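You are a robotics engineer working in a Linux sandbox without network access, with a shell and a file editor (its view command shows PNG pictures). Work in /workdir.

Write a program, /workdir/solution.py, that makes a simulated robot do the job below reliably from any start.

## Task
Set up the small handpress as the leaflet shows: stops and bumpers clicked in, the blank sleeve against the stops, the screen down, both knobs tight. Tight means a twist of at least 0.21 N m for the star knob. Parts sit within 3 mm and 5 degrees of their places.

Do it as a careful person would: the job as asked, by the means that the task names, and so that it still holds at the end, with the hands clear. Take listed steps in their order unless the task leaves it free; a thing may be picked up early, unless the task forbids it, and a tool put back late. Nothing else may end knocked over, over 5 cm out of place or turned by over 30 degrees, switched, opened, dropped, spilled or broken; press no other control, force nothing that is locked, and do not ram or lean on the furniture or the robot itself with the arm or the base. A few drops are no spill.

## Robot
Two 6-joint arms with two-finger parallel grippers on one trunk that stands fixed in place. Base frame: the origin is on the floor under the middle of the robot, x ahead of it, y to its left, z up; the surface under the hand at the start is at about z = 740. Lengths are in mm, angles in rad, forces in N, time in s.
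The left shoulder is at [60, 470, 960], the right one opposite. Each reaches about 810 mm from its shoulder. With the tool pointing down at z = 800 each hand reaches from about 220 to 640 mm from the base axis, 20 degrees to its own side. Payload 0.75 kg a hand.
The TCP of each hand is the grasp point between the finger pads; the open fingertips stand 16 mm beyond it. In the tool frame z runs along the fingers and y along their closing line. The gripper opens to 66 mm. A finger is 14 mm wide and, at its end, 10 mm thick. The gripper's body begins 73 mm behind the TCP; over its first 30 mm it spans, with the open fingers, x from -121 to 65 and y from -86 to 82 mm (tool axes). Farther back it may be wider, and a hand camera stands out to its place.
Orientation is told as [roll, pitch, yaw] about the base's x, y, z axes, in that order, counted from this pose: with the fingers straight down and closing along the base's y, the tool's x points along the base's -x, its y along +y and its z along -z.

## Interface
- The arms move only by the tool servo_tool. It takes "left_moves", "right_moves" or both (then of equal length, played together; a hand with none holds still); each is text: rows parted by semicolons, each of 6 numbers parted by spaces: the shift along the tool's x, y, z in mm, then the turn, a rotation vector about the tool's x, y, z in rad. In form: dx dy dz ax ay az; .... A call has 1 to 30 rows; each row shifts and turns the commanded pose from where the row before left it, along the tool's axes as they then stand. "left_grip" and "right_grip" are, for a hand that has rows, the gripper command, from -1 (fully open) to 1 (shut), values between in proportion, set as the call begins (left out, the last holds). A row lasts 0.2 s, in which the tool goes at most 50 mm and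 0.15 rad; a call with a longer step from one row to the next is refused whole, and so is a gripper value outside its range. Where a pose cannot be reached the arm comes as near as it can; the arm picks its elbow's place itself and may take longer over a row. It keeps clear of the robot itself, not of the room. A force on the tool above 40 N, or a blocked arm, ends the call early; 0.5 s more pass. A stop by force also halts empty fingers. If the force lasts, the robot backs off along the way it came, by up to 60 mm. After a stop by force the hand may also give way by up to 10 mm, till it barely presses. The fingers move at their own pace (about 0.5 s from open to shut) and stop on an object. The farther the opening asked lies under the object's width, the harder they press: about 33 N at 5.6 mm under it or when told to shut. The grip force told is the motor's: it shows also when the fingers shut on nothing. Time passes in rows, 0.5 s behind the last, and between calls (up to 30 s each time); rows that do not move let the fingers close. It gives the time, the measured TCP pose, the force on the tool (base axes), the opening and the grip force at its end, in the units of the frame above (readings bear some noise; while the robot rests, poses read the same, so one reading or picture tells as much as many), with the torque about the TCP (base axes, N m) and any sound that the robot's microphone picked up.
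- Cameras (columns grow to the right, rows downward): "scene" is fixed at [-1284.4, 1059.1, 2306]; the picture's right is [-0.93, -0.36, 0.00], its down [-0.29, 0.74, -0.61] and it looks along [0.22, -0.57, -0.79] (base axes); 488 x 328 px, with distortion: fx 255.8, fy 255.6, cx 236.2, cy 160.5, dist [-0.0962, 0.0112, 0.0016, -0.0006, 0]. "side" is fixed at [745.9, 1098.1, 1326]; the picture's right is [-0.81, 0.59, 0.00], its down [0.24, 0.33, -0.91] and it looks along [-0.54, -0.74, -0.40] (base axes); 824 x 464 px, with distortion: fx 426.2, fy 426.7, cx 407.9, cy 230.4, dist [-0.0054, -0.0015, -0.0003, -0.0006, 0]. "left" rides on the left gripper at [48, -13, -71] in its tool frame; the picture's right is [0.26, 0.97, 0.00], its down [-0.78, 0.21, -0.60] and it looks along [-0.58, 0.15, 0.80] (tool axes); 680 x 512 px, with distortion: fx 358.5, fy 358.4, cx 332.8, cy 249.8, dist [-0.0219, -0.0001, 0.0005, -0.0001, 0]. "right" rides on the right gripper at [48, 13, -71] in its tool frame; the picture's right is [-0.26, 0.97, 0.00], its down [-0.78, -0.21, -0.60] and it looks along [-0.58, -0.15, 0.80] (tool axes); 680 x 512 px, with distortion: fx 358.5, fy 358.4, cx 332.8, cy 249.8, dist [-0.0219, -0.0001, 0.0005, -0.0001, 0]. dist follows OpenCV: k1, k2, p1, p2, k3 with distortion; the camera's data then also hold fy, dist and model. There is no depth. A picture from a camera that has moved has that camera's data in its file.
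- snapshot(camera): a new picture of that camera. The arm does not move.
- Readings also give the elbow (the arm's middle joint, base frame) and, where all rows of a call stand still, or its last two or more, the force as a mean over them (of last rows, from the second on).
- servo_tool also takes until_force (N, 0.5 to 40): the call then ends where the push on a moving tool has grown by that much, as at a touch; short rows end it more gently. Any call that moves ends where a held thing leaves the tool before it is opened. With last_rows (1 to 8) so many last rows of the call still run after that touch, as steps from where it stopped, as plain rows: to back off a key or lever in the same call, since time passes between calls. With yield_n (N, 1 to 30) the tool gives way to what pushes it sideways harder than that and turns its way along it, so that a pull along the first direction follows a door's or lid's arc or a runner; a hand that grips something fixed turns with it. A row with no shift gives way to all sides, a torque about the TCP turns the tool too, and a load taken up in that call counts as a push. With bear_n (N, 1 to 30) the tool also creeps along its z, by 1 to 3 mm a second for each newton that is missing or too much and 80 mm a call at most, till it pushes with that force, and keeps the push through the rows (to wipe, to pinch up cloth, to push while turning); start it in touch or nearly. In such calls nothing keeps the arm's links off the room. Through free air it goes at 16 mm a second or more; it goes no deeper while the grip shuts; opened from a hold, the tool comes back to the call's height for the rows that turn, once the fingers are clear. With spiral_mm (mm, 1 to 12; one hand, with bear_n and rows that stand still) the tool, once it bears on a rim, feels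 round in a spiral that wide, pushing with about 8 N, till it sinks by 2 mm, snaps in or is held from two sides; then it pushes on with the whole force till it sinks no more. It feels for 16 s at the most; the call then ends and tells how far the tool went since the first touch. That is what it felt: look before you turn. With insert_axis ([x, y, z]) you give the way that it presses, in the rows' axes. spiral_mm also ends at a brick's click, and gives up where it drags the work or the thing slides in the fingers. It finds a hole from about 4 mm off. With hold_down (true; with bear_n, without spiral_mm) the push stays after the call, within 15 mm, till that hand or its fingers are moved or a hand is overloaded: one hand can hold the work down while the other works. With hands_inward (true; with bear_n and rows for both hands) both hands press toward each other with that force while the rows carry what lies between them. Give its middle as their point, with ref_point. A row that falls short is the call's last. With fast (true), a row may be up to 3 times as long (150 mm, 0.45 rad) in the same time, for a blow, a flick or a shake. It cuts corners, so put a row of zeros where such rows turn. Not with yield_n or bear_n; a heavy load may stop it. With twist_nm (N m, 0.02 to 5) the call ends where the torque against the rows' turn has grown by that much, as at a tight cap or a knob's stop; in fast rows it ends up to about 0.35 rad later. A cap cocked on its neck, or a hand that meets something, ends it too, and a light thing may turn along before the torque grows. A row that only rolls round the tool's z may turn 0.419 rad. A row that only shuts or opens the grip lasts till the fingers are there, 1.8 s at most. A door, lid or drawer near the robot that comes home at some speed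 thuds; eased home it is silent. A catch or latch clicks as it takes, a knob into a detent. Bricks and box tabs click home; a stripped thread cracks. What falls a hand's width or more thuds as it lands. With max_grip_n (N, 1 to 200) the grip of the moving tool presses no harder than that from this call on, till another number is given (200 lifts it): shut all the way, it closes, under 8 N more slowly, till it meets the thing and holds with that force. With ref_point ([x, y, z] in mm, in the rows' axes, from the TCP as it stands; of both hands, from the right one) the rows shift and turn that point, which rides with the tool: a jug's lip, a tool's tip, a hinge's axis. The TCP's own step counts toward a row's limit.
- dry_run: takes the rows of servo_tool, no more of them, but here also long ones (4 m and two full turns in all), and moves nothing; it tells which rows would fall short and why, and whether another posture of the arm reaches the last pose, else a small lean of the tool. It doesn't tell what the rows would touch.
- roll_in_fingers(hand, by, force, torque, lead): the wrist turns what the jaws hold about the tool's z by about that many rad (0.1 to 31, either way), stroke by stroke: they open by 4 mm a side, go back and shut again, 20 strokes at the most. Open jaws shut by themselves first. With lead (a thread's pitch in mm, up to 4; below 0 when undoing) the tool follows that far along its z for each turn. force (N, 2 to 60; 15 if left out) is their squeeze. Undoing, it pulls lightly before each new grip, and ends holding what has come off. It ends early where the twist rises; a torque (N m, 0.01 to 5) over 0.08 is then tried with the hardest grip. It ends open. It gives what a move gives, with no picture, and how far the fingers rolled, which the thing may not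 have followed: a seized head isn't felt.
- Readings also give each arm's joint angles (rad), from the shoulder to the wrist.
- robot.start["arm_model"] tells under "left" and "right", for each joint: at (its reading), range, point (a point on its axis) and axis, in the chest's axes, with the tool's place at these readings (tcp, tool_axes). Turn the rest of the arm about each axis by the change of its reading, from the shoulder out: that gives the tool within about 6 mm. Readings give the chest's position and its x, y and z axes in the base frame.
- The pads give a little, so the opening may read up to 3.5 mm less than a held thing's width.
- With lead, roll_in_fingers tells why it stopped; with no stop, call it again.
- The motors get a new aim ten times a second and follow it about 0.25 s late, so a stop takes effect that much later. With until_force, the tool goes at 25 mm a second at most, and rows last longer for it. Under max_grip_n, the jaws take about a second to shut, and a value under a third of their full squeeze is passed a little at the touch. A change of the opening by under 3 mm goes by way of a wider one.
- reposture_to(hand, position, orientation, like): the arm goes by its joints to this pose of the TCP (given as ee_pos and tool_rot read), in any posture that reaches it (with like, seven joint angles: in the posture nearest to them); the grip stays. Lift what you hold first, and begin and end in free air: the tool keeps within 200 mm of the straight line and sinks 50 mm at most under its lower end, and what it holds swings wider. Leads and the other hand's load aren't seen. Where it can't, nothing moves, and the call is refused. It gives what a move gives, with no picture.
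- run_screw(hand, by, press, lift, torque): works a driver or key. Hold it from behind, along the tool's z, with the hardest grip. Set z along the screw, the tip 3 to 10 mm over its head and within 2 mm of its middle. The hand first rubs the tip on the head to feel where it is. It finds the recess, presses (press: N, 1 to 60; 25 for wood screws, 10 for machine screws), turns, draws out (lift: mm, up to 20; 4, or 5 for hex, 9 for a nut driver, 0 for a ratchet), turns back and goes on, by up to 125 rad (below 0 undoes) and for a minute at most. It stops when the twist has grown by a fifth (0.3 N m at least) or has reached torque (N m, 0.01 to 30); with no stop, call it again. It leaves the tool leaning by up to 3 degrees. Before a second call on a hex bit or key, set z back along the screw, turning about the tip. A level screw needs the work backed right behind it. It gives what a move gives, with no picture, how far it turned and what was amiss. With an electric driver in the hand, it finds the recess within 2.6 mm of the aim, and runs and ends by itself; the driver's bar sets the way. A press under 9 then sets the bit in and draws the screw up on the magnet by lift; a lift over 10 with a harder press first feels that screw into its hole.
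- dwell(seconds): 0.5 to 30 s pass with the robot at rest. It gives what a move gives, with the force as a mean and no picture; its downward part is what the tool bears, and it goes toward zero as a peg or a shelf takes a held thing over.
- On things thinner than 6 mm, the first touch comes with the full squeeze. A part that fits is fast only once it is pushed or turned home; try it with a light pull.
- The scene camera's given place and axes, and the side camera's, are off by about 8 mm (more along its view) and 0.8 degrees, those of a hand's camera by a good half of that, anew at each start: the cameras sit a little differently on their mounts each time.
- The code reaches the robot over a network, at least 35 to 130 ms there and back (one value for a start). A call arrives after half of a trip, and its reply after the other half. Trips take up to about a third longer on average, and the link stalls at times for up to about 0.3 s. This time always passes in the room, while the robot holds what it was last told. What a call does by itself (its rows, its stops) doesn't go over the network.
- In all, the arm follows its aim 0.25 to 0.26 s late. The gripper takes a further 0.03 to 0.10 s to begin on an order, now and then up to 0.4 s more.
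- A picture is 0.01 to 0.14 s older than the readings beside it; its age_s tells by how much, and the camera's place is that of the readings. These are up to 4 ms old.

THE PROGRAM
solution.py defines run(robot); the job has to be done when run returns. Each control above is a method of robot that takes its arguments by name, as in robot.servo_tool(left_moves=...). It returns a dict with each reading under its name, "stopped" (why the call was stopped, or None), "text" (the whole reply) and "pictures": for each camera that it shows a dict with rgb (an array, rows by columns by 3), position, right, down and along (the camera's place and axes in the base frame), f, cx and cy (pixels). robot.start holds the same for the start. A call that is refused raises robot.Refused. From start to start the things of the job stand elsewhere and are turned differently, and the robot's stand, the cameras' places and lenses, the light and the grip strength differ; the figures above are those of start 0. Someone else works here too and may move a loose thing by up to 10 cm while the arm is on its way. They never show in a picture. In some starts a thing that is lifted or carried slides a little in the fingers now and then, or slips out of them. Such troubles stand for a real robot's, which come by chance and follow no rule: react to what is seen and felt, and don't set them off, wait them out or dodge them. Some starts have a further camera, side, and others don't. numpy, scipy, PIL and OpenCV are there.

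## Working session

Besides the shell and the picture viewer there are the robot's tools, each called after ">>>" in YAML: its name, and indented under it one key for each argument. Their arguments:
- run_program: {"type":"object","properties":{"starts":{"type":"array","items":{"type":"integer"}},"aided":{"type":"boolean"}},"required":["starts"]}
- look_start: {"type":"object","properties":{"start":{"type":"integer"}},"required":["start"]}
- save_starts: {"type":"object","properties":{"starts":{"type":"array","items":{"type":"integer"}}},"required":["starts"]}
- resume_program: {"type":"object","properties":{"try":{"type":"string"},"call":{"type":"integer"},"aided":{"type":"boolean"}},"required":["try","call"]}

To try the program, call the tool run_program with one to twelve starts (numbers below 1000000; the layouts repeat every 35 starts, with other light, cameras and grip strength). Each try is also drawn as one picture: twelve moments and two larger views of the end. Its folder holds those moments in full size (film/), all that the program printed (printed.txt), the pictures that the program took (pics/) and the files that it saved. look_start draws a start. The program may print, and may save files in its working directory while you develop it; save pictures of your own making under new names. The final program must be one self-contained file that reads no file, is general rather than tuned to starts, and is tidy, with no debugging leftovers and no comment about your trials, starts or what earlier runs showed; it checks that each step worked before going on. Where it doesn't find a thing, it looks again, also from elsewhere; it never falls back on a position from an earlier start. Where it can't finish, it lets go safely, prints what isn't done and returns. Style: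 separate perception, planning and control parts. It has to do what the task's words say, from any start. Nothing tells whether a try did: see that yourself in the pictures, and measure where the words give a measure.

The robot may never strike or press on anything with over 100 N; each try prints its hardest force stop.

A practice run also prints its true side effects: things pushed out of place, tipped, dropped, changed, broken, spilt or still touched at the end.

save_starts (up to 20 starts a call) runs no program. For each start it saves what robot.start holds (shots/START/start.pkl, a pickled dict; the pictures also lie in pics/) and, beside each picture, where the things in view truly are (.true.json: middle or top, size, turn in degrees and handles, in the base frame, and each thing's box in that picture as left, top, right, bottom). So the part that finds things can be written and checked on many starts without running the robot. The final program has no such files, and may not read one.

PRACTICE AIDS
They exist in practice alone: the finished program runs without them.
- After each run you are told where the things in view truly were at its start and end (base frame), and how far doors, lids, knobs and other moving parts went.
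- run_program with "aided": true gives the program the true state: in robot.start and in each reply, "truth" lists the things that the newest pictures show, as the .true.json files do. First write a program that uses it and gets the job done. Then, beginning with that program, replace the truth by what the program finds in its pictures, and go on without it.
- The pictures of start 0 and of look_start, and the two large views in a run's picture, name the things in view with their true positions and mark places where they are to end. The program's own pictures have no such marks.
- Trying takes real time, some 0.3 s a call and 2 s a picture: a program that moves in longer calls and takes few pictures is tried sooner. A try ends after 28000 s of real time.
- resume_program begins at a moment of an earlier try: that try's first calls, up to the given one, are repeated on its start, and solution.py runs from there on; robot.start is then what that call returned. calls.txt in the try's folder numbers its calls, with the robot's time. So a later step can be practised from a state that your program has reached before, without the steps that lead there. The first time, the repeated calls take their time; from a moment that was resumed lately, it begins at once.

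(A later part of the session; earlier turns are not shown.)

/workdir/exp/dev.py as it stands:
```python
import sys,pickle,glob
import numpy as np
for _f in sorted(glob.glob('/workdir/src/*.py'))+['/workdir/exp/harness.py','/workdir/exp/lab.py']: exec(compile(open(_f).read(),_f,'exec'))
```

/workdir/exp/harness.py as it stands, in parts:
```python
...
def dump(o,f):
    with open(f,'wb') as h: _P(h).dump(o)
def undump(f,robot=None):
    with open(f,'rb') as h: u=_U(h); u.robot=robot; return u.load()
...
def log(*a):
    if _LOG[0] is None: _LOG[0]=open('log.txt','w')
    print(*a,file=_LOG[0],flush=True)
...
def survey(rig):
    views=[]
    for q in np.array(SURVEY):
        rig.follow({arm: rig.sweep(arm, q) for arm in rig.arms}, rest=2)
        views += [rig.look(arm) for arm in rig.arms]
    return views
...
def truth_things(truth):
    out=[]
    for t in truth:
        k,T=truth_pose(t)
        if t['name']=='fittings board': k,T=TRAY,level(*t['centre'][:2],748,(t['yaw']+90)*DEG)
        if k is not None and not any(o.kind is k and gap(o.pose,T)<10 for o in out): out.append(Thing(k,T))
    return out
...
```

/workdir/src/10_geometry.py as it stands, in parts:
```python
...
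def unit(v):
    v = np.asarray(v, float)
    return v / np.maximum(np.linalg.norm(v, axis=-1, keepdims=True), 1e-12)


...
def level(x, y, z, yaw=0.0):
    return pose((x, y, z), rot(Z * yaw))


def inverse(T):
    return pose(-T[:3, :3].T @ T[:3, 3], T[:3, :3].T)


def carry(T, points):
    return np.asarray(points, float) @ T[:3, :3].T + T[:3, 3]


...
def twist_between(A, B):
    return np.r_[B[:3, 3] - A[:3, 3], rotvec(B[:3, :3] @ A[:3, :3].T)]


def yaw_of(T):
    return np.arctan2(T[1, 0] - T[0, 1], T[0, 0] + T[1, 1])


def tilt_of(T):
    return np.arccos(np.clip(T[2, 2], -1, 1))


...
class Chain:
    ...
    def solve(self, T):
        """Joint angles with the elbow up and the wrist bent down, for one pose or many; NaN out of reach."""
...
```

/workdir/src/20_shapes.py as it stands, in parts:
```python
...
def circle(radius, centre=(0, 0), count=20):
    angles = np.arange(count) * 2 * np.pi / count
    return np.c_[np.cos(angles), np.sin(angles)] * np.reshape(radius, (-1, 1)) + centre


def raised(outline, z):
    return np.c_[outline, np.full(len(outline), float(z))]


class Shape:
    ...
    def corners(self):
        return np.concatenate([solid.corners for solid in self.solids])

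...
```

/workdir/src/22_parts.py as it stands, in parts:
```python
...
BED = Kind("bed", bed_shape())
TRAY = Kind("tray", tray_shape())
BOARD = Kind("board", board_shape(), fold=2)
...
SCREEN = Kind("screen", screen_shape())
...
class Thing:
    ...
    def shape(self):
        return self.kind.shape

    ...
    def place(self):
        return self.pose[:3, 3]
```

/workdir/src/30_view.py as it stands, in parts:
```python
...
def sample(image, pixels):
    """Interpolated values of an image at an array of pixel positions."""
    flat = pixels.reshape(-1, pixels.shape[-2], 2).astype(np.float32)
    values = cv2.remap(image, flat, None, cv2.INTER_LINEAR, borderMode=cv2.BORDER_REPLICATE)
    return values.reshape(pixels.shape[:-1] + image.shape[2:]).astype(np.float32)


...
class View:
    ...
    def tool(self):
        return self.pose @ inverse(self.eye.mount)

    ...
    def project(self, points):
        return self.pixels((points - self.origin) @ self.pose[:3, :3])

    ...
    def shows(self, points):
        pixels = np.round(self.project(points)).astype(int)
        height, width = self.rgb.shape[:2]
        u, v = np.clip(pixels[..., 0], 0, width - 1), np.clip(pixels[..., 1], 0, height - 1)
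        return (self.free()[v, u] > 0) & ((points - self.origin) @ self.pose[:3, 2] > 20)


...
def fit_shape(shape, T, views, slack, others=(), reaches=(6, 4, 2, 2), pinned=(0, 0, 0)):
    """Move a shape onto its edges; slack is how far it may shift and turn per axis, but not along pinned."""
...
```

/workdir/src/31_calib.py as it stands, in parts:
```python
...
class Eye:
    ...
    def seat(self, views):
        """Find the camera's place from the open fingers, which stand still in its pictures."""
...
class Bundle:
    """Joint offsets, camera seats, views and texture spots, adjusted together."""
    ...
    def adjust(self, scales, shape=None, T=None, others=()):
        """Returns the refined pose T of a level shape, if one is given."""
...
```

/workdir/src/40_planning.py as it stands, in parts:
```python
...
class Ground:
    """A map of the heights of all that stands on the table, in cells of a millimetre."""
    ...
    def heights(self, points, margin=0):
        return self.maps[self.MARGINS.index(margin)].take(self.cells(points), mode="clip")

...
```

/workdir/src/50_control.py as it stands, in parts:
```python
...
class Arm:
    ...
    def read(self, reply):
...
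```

```bash
cd /workdir; ls runs | tr '\n' ' '; echo; ls runs/*/survey.pkl; ls exp; cat exp/lay.py; cat mont.py; ls shots/0 shots/0/pics 2>/dev/null; df -h . | tail -1; nproc; free -m
```

```text
003_start12 004_start0 005_start1 006_start1 006_start12 006_start21 006_start5 007_start1 008_start17 008_start4 008_start8 009_start4 010_start8 011_start1 011_start15 012_start1 013_start1 014_start1 015_start1 016_start1 017_start1 018_start1 019_start1 020_start1 021_start1 022_start1 023_start1 024_start1 025_start1 026_start1 027_start1 028_start1 029_start1 030_start1 030_start12 030_start4 030_start8 031_start1 032_start1 033_start1 034_start1 035_start1 036_start1 037_start1 038_start1 039_start1 039_start17 039_start5 040_start5 041_start5 042_start5 043_start5 044_start5 045_start5 046_start0 046_start1 046_start12 046_start16 046_start17 046_start23 046_start29 046_start7 
runs/008_start17/survey.pkl
runs/008_start4/survey.pkl
runs/008_start8/survey.pkl
runs/011_start1/survey.pkl
runs/011_start15/survey.pkl
runs/039_start1/survey.pkl
runs/039_start17/survey.pkl
runs/039_start5/survey.pkl
runs/046_start0/survey.pkl
runs/046_start1/survey.pkl
runs/046_start12/survey.pkl
runs/046_start16/survey.pkl
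runs/046_start17/survey.pkl
runs/046_start23/survey.pkl
runs/046_start29/survey.pkl
runs/046_start7/survey.pkl
a.py
al.py
al2.py
an2.py
armerr.py
base0.py
beds.pkl
cal1.py
dev.py
e1.py
e2.py
fing.py
fing2.py
fingers.pkl
fitp.py
fr.py
g_bed.py
g_jaw.py
g_parts.py
g_sq.py
g_tray.py
harness.py
hv.py
k.py
lab.py
lay.py
lay2.py
lay3.py
pl1.py
pl2.py
pl3.py
pl4.py
q.py
sag.py
sfm.py
stiff.py
sv.py
t1.py
t10.py
t11.py
t12.py
t13.py
t14.py
t15.py
t16.py
t17.py
t18.py
t19.py
t2.py
t20.py
t3.py
t4.py
t5.py
t6.py
t7.py
t8.py
t9.py
tq.py
tq2.py
tq3.py
exec(open('/workdir/exp/dev.py').read())
import json
def things(s):
    d={}
    for f in glob.glob(f'/workdir/shots/{s}/pics/*.true.json'):
        for t in json.load(open(f))['things']: d[(t['name'],tuple(t['centre']))]=t
    return list(d.values())
if __name__=='__main__':
  for s in range(35):
    th=things(s); g=lambda n:[t for t in th if t['name']==n]
    b=g('press bed')[0]; T=level(*b['centre'][:2],770,(b['yaw']+90)*DEG)
    r=lambda p:'%d/%d'%tuple(np.hypot(*(carry(T,p)[:2]-[60,k*470])) for k in (1,-1))
    sc=g('sleeve screen')[0]; bo=g('screen board')
    print(s,b['centre'][:2],int(b['yaw']+90),'studs',r([139,73,0]),r([139,-23,0]),'far',r([75,58,0]),'mid',r([-10,25,0]),'slot',r([-60,-90,0]),'scr',[int(x) for x in sc['centre'][:2]],int(sc['yaw']),'pl',[[int(x) for x in t['centre'][:2]] for t in g('glass platen')],'sl',[[int(x) for x in t['centre'][:2]]+[int(t['yaw'])] for t in g('blank sleeve')],'sq',[[int(x) for x in t['centre'][:2]]+[int(t['yaw'])] for t in g('small squeegee')])
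import sys
from PIL import Image, ImageDraw
def mont(files,out,cols=2,scale=1.0,rot=True):
    ims=[]
    for f in files:
        im=Image.open(f).convert('RGB')
        if rot and ('_left' in f or '_right' in f): im=im.rotate(180)
        im=im.resize((int(im.width*scale),int(im.height*scale)),Image.LANCZOS)
        ImageDraw.Draw(im).text((3,3),f.split('/')[-1],fill=(255,255,0))
        ims.append(im)
    w=max(i.width for i in ims);h=max(i.height for i in ims)
    rows=(len(ims)+cols-1)//cols
    W=Image.new('RGB',(w*cols,h*rows))
    for k,im in enumerate(ims): W.paste(im,((k%cols)*w,(k//cols)*h))
    W.save(out)
if __name__=='__main__':
    mont(sys.argv[4:],sys.argv[1],int(sys.argv[2]),float(sys.argv[3]))
shots/0:
pics
start.pkl

shots/0/pics:
000_left.json
000_left.png
000_left.true.json
000_right.json
000_right.png
000_right.true.json
000_scene.json
000_scene.png
000_scene.true.json
000_side.json
000_side.png
000_side.true.json
/dev/vda        252G  2.2G   79G   3% /
2
               total        used        free      shared  buff/cache   available
Mem:            3987         267        3761          13         162        3719
Swap:              0           0           0
```

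```bash
cd /workdir; cat > exp/cal.py <<'E'
# calibrate stored surveys -> cal/<n>.pkl  (views, truth things in calibrated frame)
exec(open('/workdir/exp/dev.py').read())
import os
os.makedirs('/workdir/cal',exist_ok=True)
for f in sys.argv[1:]:
    name=f.split('/')[-2].replace('_start','_')
    if os.path.exists('/workdir/cal/%s.pkl'%name): continue
    views,truth=undump(f); t0=time.process_time()
    for eye in dict.fromkeys(v.eye for v in views): eye.seat([v for v in views if v.eye is eye])
    B=Bundle(views,755); B.adjust([20,12,8,5,3,2,1,.7,.5,.5])
    th=truth_things(truth); 
    if th:
        bed=[t for t in th if t.kind is BED][0]; T0=bed.pose
        T=fit_shape(BED.shape,T0,views,[6,6,6,.02,.02,.03],reaches=(12,8,6,4,2,2)); W=T@inverse(T0)
        for t in th: t.pose=W@t.pose
        print(name,len(B.spots),'%.2f'%B.error,twist_between(T0,T)*[1,1,1,57,57,57],'%.0fs'%(time.process_time()-t0),len(th))
    dump((views,th,B.spots,truth),'/workdir/cal/%s.pkl'%name)
E
export OMP_NUM_THREADS=1 OPENBLAS_NUM_THREADS=1; (python3 exp/cal.py runs/046*/survey.pkl & python3 exp/cal.py runs/0[013]*/survey.pkl; wait) 2>&1 | tail -30
```

```text
008_17 862 0.17 [-1.36 -6.42 -1.42 -0.04  0.06 -0.92] 13s 16
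008_4 876 0.18 [ 5.67 -2.56 -0.76  0.12 -0.01 -0.23] 11s 16
008_8 818 0.17 [-1.97 -1.58 -2.84  0.06  0.13 -0.12] 11s 16
011_1 861 0.18 [ 1.41  1.54 -1.49  0.08 -0.03  0.53] 11s 16
011_15 838 0.17 [-1.48  3.93 -1.75 -0.13  0.19  0.11] 11s 16
039_1 899 0.17 [ 1.43  1.74 -0.88  0.1  -0.04  0.54] 12s 16
039_17 854 0.19 [-1.04 -5.97 -1.3   0.01  0.05 -0.91] 13s 16
039_5 770 0.18 [-3.63 -0.94 -0.15  0.02 -0.1  -0.35] 10s 16
046_0 794 0.21 [-2.56 -1.16 -1.38 -0.04  0.17 -0.05] 13s 16
046_1 852 0.18 [ 1.54  1.67 -1.16  0.08 -0.04  0.57] 11s 16
046_12 892 0.17 [ 6.82 -6.01  2.05 -0.06 -0.38 -0.57] 12s 16
046_16 912 0.17 [12.1   0.57 -0.05 -0.31 -0.01 -0.02] 11s 16
046_17 905 0.19 [-1.09 -5.87 -1.34 -0.01  0.07 -0.89] 11s 16
046_23 782 0.19 [-4.39  3.6   0.88 -0.26 -0.15  0.24] 13s 16
046_29 780 0.19 [ 0.24 -0.33 -2.3  -0.1   0.28 -0.17] 13s 16
046_7 841 0.18 [-2.14  3.72  3.72 -0.15 -0.48  0.39] 11s 16
```

```bash
cd /workdir; cat > exp/or.py <<'E'
exec(open('/workdir/exp/dev.py').read())
def grid(z,step=1.0):
    xs=np.arange(800,170,-step); ys=np.arange(620,-620,-step)
    return np.stack([*np.meshgrid(xs,ys,indexing='ij'),np.full((len(xs),len(ys)),z)],-1)
def ortho(views,z):
    P=grid(z); best=np.zeros(P.shape[:2]); out=np.zeros(P.shape,np.float32); n=np.zeros(P.shape[:2])
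    for v in views:
        d=P-v.origin; r=np.linalg.norm(d,axis=-1); ok=v.shows(P); w=ok*(-d[...,2]/r)**2/r
        c=sample(v.rgb,v.project(P)); m=w>best; out[m]=c[m]; best=np.maximum(best,w); n+=ok*(r<520)
    return out,n
if __name__=='__main__':
    ims=[]
    for n in sys.argv[1:]:
        views,th,spots,_=undump('/workdir/cal/%s.pkl'%n); o,c=ortho(views,752.); ims.append(o)
    ims.append(cv2.applyColorMap(np.clip(c*25,0,255).astype(np.uint8),cv2.COLORMAP_JET)[:,:,::-1])
    cv2.imwrite('/workdir/v/o.jpg',np.vstack(ims)[:,:,::-1])
E
python3 exp/or.py 046_7 046_23
```

```text
[ WARN:0@11.290] global loadsave.cpp:1063 imwrite_ Unsupported depth image for selected encoder is fallbacked to CV_8U.
```

View /workdir/v/o.jpg

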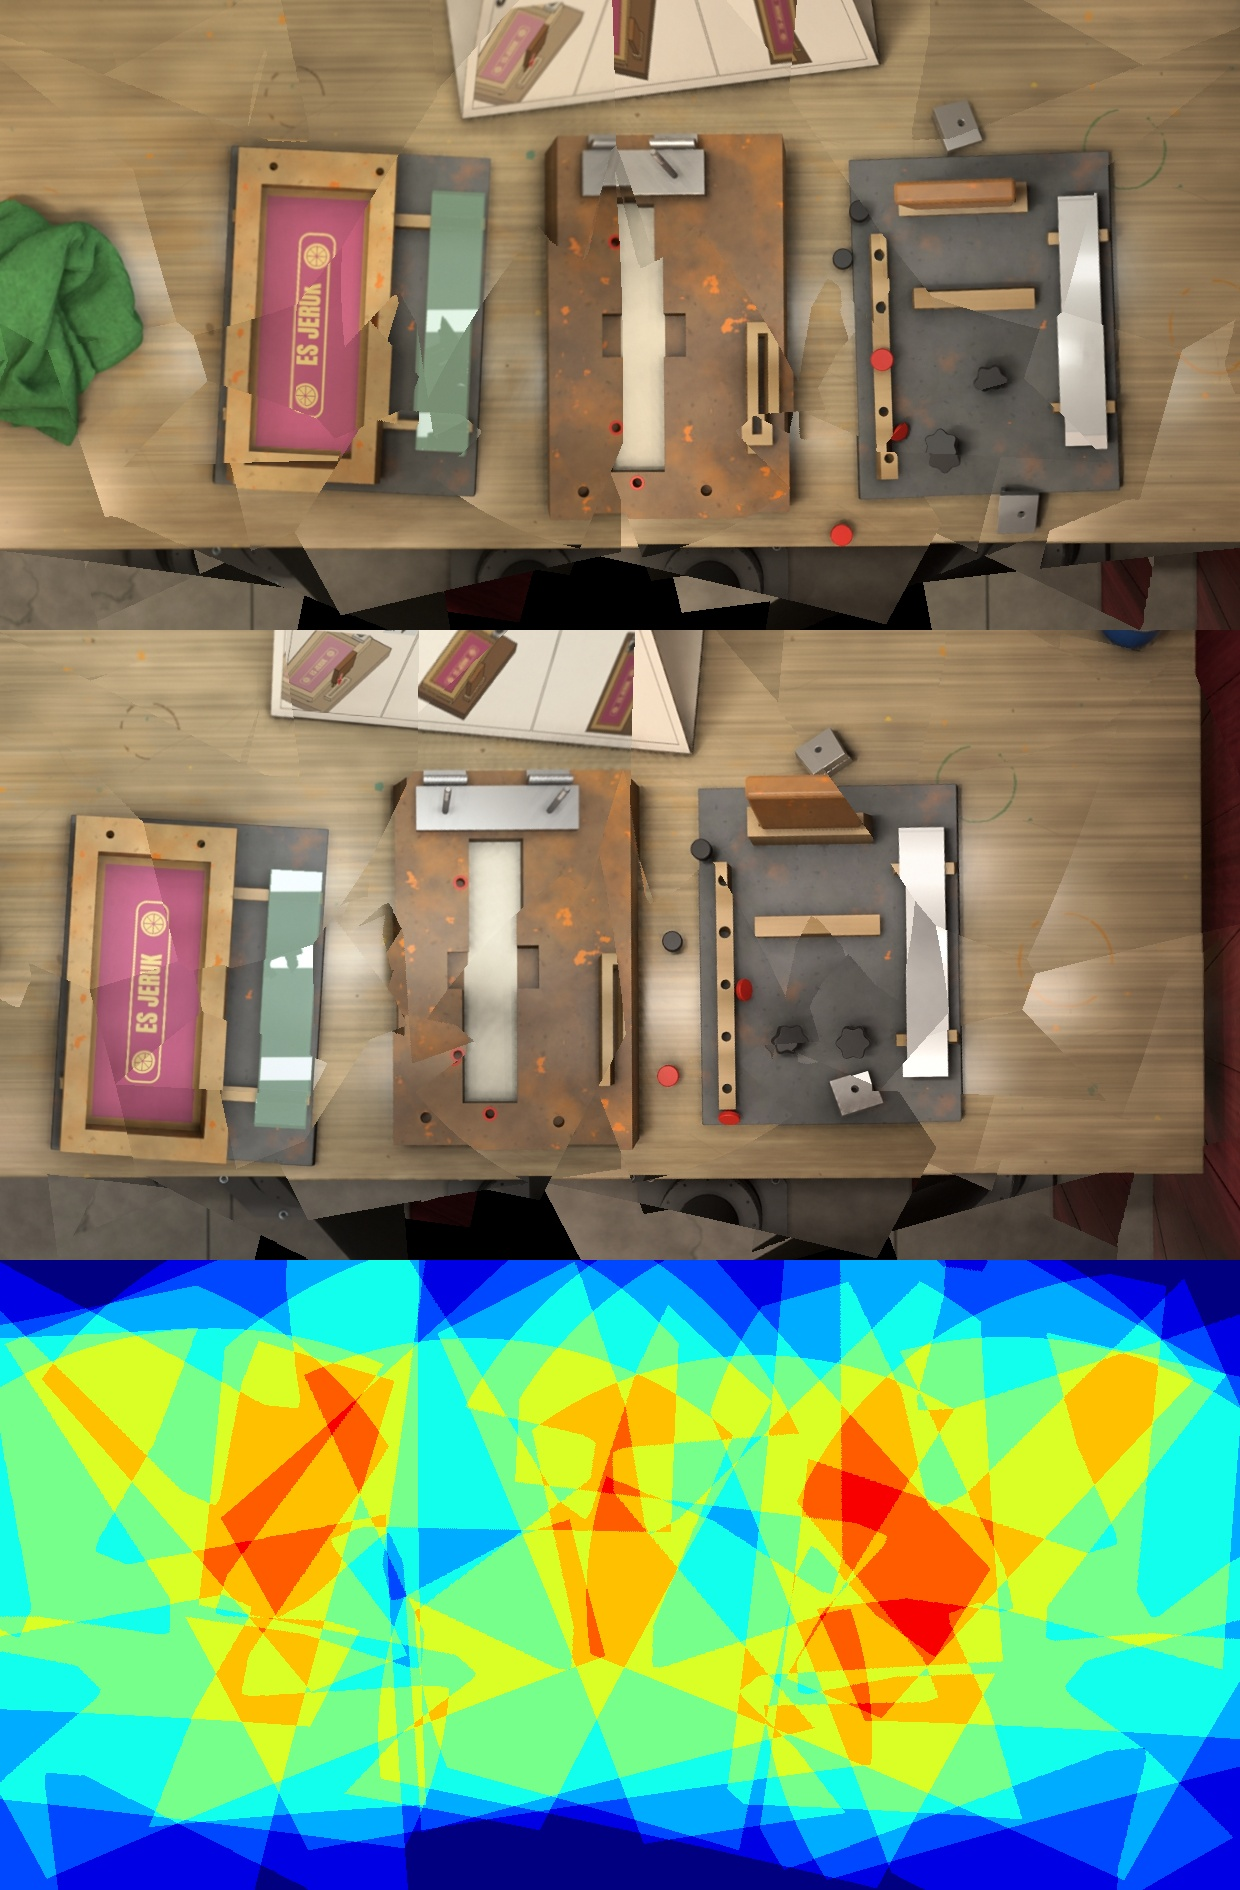

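```bash
cd /workdir; cat > exp/or2.py <<'E'
exec(open('/workdir/exp/dev.py').read())
import warnings; warnings.simplefilter('ignore')
def grid(z,c,step=1.0):
    xs=np.arange(730,240,-step); ys=np.arange(c+230,c-170,-step)
    return np.stack([*np.meshgrid(xs,ys,indexing='ij'),np.full((len(xs),len(ys)),z)],-1)
rows=[]
for n in sys.argv[1:]:
    views,th,spots,_=undump('/workdir/cal/%s.pkl'%n); c=[t for t in th if t.kind is TRAY][0].place[1]
    P=grid(754.,c); C=[];E=[]
    for v in views:
        d=P-v.origin; r=np.linalg.norm(d,axis=-1); ok=v.shows(P)&(-d[...,2]/r>0.45)
        if not ok.any(): continue
        col=sample(v.rgb,v.project(P)); L=cv2.GaussianBlur(np.log(col+15),(0,0),0.8)
        gx,gy=cv2.Sobel(L,-1,1,0)/8,cv2.Sobel(L,-1,0,1)/8
        t=((gx+1j*gy)**2).mean(-1); t=t/(np.abs(t)+0.04**2); t[~ok]=np.nan; E.append(t)
        col[~ok]=np.nan; C.append(col)
    C=np.array(C); e=np.abs(np.nanmean(E,0))
    rows.append(np.hstack([np.nanmedian(C,0),np.nanmin(C,0),np.repeat(e[...,None]*255,3,2)]))
cv2.imwrite('/workdir/v/o.jpg',np.nan_to_num(np.vstack(rows))[:,:,::-1].astype(np.uint8))
E
python3 exp/or2.py 046_16 046_12 046_29
```

```text
(no output)
```

View /workdir/v/o.jpg

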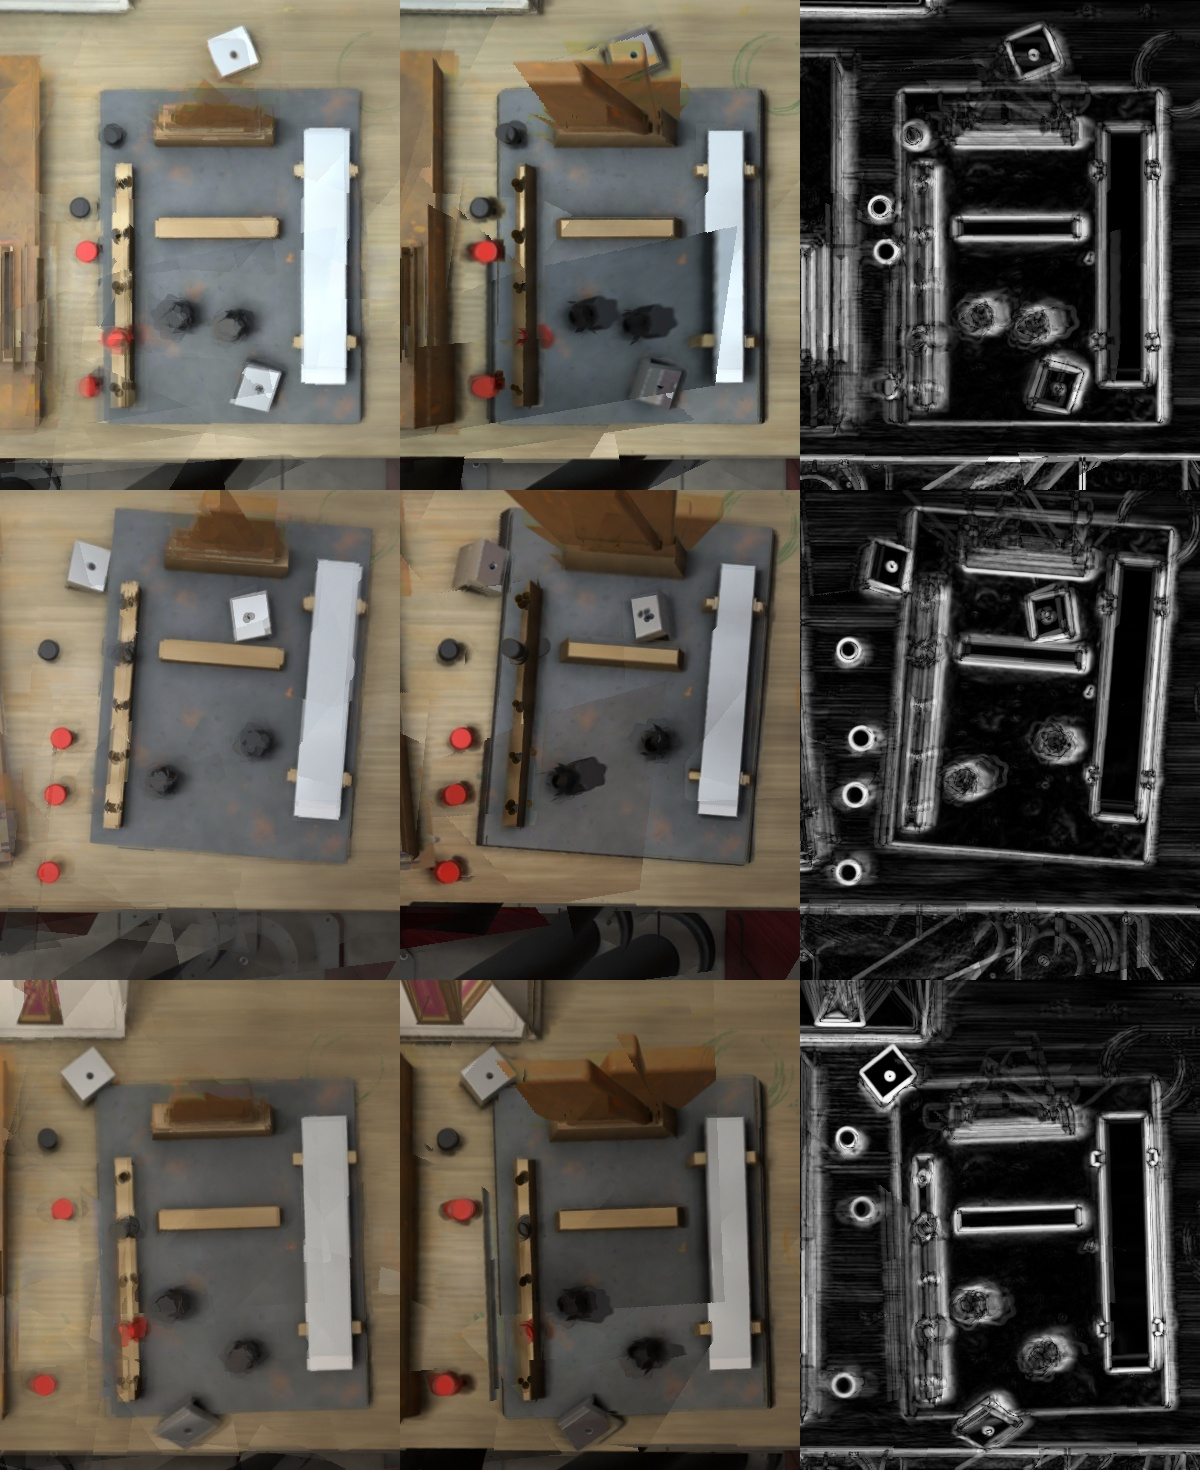

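```bash
cd /workdir; cat > exp/lv.py <<'E'
exec(open('/workdir/exp/dev.py').read())
def plane(spots,z0):
    c=np.array([0,0,z0]); A=np.c_[(spots[:,:2]-[480,0])/400,np.ones(len(spots))]
    for s in (4,3,2,1,.7,.5,.5):
        w=1/(1+((spots[:,2]-A@c)/s)**2)**2; c=np.linalg.solve(A.T@(A*w[:,None]),A.T@(w*spots[:,2]))
    return c,w.sum()
for n in sys.argv[1:]:
    views,truth=undump('/workdir/runs/%s/survey.pkl'%n.replace('_','_start'))
    for eye in dict.fromkeys(v.eye for v in views): eye.seat([v for v in views if v.eye is eye])
    B=Bundle(views,755); B.adjust([20,12,8,5,3,2,1,.7,.5,.5]); th=truth_things(truth); g=lambda k:[t for t in th if t.kind is k][0].pose
    T=fit_shape(BED.shape,g(BED),views,[6,6,6,.02,.02,.03],reaches=(12,8,6,4,2,2))
    def rep(tag,T):
        W=T@inverse(g(BED)); o=[twist_between(g(BED),T)*[1,1,1,57,57,57]]
        for k in (TRAY,BOARD,SCREEN): o.append(twist_between(g(k),fit_shape(k.shape,W@g(k),views,[6,6,6,.02,.02,.03],[(t.shape,W@t.pose) for t in th if t.kind is not k],reaches=(6,4,2,2)))[2:5]*[1,57,57])
        sc=np.array([twist_between(v.pose,v.eye.tool(v.q)@v.eye.mount)[:3] for v in views]).std()
        print(n,tag,*[np.round(x,1) for x in o],*plane(B.spots,T[2,3]-30),'%.2f'%sc)
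    rep('a',T); T=B.adjust([1.5,1,.7,.5,.5],BED.shape,level(*T[:3,3],yaw_of(T))); rep('b',T)
E
export OMP_NUM_THREADS=1 OPENBLAS_NUM_THREADS=1; (python3 exp/lv.py 046_7 046_12 046_0 > v/a.txt & python3 exp/lv.py 046_16 046_23 046_29 > v/b.txt; wait); cat v/a.txt v/b.txt | sed 's/  */ /g'
```

```text
046_7 a [-2.1 3.7 3.7 -0.2 -0.5 0.4] [ 5. 0.3 -0.7] [ 0.6 -1.2 -0.6] [ 3.4 -0. -0.5] [ 3.74 -0.54 744.44] 91.72224692257444 0.20
046_7 b [-2.8 4.3 0.9 -0. -0. 0.4] [ 2.1 0.2 -0.4] [-1.7 -1.1 -0.3] [ 1.2 0.1 -0.2] [ 1.61 0.01 741.9 ] 94.57912817595701 0.28
046_12 a [ 6.8 -6. 2.1 -0.1 -0.4 -0.6] [ 3.2 0.2 -0.3] [ 1.2 0. -0.4] [ 1.5 -0.1 -0.4] [ 2.73 -0.51 742.11] 92.27930100842562 0.19
046_12 b [ 5.9 -5.7 -0.4 -0. -0. -0.6] [ 0.7 0.2 -0. ] [-1. 0.1 -0.1] [-0.6 -0.1 -0.1] [ 0.9 -0.35 740.1 ] 93.90236702334342 0.21
046_0 a [-2.6 -1.2 -1.4 -0. 0.2 -0.1] [-0.8 0.3 0.1] [-5. -1.6 -0.1] [-2.1 -0.4 0.2] [ -0.81 -0.31 738.56] 90.0873682199111 0.20
046_0 b [-2.4 -0.7 -1. -0. 0. -0. ] [-0.5 0.3 -0. ] [-4. -1.3 -0.1] [-1.4 -0.3 0.1] [ -0.43 -0.16 739.29] 88.96213968438371 0.21
046_16 a [12.1 0.6 -0. -0.3 -0. -0. ] [ 1.6 0.2 -0.2] [-2.1 -0.3 -0. ] [-1.5 -0.3 0. ] [ 0.43 -1.68 740.81] 97.37855931125901 0.32
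046_16 b [12.5 1.7 -0.8 -0. -0. 0. ] [ 0.8 -0. -0.2] [-1.8 -0.1 -0.1] [-1.1 -0.2 -0. ] [ 0.35 -1.01 740.36] 97.82992194800782 0.37
046_23 a [-4.4 3.6 0.9 -0.3 -0.1 0.2] [ 2.3 0.2 -0.3] [-0.8 -0.2 -0.2] [-0.4 -0.4 -0.2] [ 1.27 -1.27 741.79] 104.54996839923997 0.20
046_23 b [-4.5 4.7 -0.3 -0. -0. 0.3] [ 0.8 0.1 -0.1] [-1.3 -0.1 -0.1] [-0.8 -0.3 -0.1] [ 0.19 -0.49 740.67] 103.50034935206767 0.25
046_29 a [ 0.2 -0.3 -2.3 -0.1 0.3 -0.2] [-1.5 0.4 0.1] [-3.8 -0.3 0.2] [-2.9 -0.1 0.3] [ -1.8 -0.48 737.99] 72.75932687049651 0.26
046_29 b [ 0.6 0.1 -0.9 -0. 0. -0.2] [-0.6 0.4 -0. ] [-2.7 -0.5 0. ] [-1.2 -0.1 0.1] [ -0.58 -0.01 739.37] 76.2773024394152 0.30
```

```bash
cd /workdir; cat > exp/col.py <<'E'
exec(open('/workdir/exp/dev.py').read())
out={}
for f in sorted(glob.glob('/workdir/cal/*.pkl')):
    views,th,spots,_=undump(f); L={v:np.log(v.rgb.astype(np.float32)+10) for v in views}
    def col(P):
        c=[sample(L[v],v.project(P)[None])[0][v.shows(P)&(unit(v.origin-P)[:,2]>.45)] for v in views]; return np.concatenate(c)
    f3=lambda c:np.array([c[1],c[0]-c[1],c[1]-c[2]])
    P=np.c_[np.random.uniform((260,-600),(750,600),(3000,2)),np.full(3000,740)]
    ref=f3(np.median(col(P),0)); g=Ground(th); P=P[g.heights(P,12)<741]; wood=f3(np.median(col(P),0))
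    e=[]
    for eye in dict.fromkeys(v.eye for v in views):
        e.append(f3(np.median(np.concatenate([sample(L[v],v.project(P)[None])[0][v.shows(P)] for v in views if v.eye is eye]),0)))
    print(f[13:],ref,wood,*e)
    for t in th:
        if t.kind in(BED,TRAY,BOARD) or (not t.kind.fold and tilt_of(t.pose)>.3): continue
        z=1 if t.kind is SCREEN else t.shape.corners()[:,2].max(); P=carry(t.pose,raised(circle(6,count=8),z))
        out.setdefault(t.kind.name,[]).append(f3(col(P).mean(0))-ref)
for k,v in out.items(): print(k,np.min(v,0),np.median(v,0),np.max(v,0))
E
python3 exp/col.py
```

```text
008_17.pkl [4.73 0.16 0.2 ] [4.93 0.11 0.26] [5.01 0.13 0.25] [4.69 0.15 0.23]
008_4.pkl [4.84 0.24 0.24] [4.92 0.2  0.31] [4.88 0.23 0.33] [5.01 0.14 0.26]
008_8.pkl [4.98 0.23 0.24] [5.03 0.2  0.32] [4.99 0.2  0.33] [5.09 0.2  0.3 ]
011_1.pkl [4.77 0.17 0.14] [4.89 0.11 0.21] [4.96 0.1  0.23] [4.81 0.14 0.2 ]
011_15.pkl [4.98 0.22 0.21] [5.06 0.17 0.3 ] [5.13 0.18 0.32] [4.99 0.18 0.28]
039_1.pkl [4.78 0.18 0.13] [4.92 0.11 0.22] [4.96 0.1  0.23] [4.85 0.13 0.2 ]
039_17.pkl [4.74 0.16 0.21] [4.93 0.1  0.26] [5.02 0.13 0.26] [4.69 0.16 0.23]
039_5.pkl [4.76 0.25 0.25] [4.86 0.19 0.32] [4.9  0.18 0.32] [4.82 0.21 0.33]
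046_0.pkl [4.83 0.2  0.2 ] [4.94 0.14 0.26] [4.98 0.15 0.27] [4.86 0.15 0.24]
046_1.pkl [4.78 0.17 0.13] [4.92 0.11 0.22] [4.96 0.1  0.23] [4.86 0.13 0.2 ]
046_12.pkl [4.86 0.18 0.15] [4.95 0.11 0.25] [4.97 0.12 0.3 ] [4.92 0.12 0.22]
046_16.pkl [5.05 0.08 0.14] [5.14 0.05 0.19] [5.14 0.03 0.19] [5.14 0.07 0.19]
046_17.pkl [4.73 0.16 0.2 ] [4.93 0.11 0.26] [5.02 0.13 0.25] [4.68 0.15 0.23]
046_23.pkl [4.89 0.19 0.23] [4.97 0.15 0.28] [5.07 0.12 0.26] [4.89 0.19 0.29]
046_29.pkl [4.76 0.19 0.19] [4.85 0.14 0.26] [5.06 0.11 0.26] [4.72 0.15 0.27]
046_7.pkl [4.83 0.22 0.26] [4.94 0.17 0.33] [4.96 0.16 0.34] [4.9  0.18 0.3 ]
platen [ 0.18 -0.39 -0.13] [ 0.31 -0.34 -0.08] [ 0.48 -0.31 -0.05]
sleeve [ 0.33 -0.23 -0.22] [ 0.48 -0.18 -0.19] [ 0.55 -0.12 -0.16]
screen [ 0.3  -0.07  0.  ] [ 0.44 -0.01  0.06] [0.55 0.06 0.11]
jaw [-0.33 -0.21 -0.21] [ 0.36 -0.13 -0.16] [ 0.55 -0.04 -0.05]
squeegee [-0.21  0.08  0.15] [-0.04  0.13  0.21] [0.11 0.18 0.22]
stop [-0.72  0.61 -0.13] [-0.55  0.85 -0.08] [-0.27  0.98 -0.03]
bumper [-0.64 -0.21 -0.22] [-0.49 -0.16 -0.18] [-0.33 -0.12 -0.15]
knob [-0.65 -0.2  -0.21] [-0.51 -0.14 -0.17] [-0.28 -0.11 -0.14]
```

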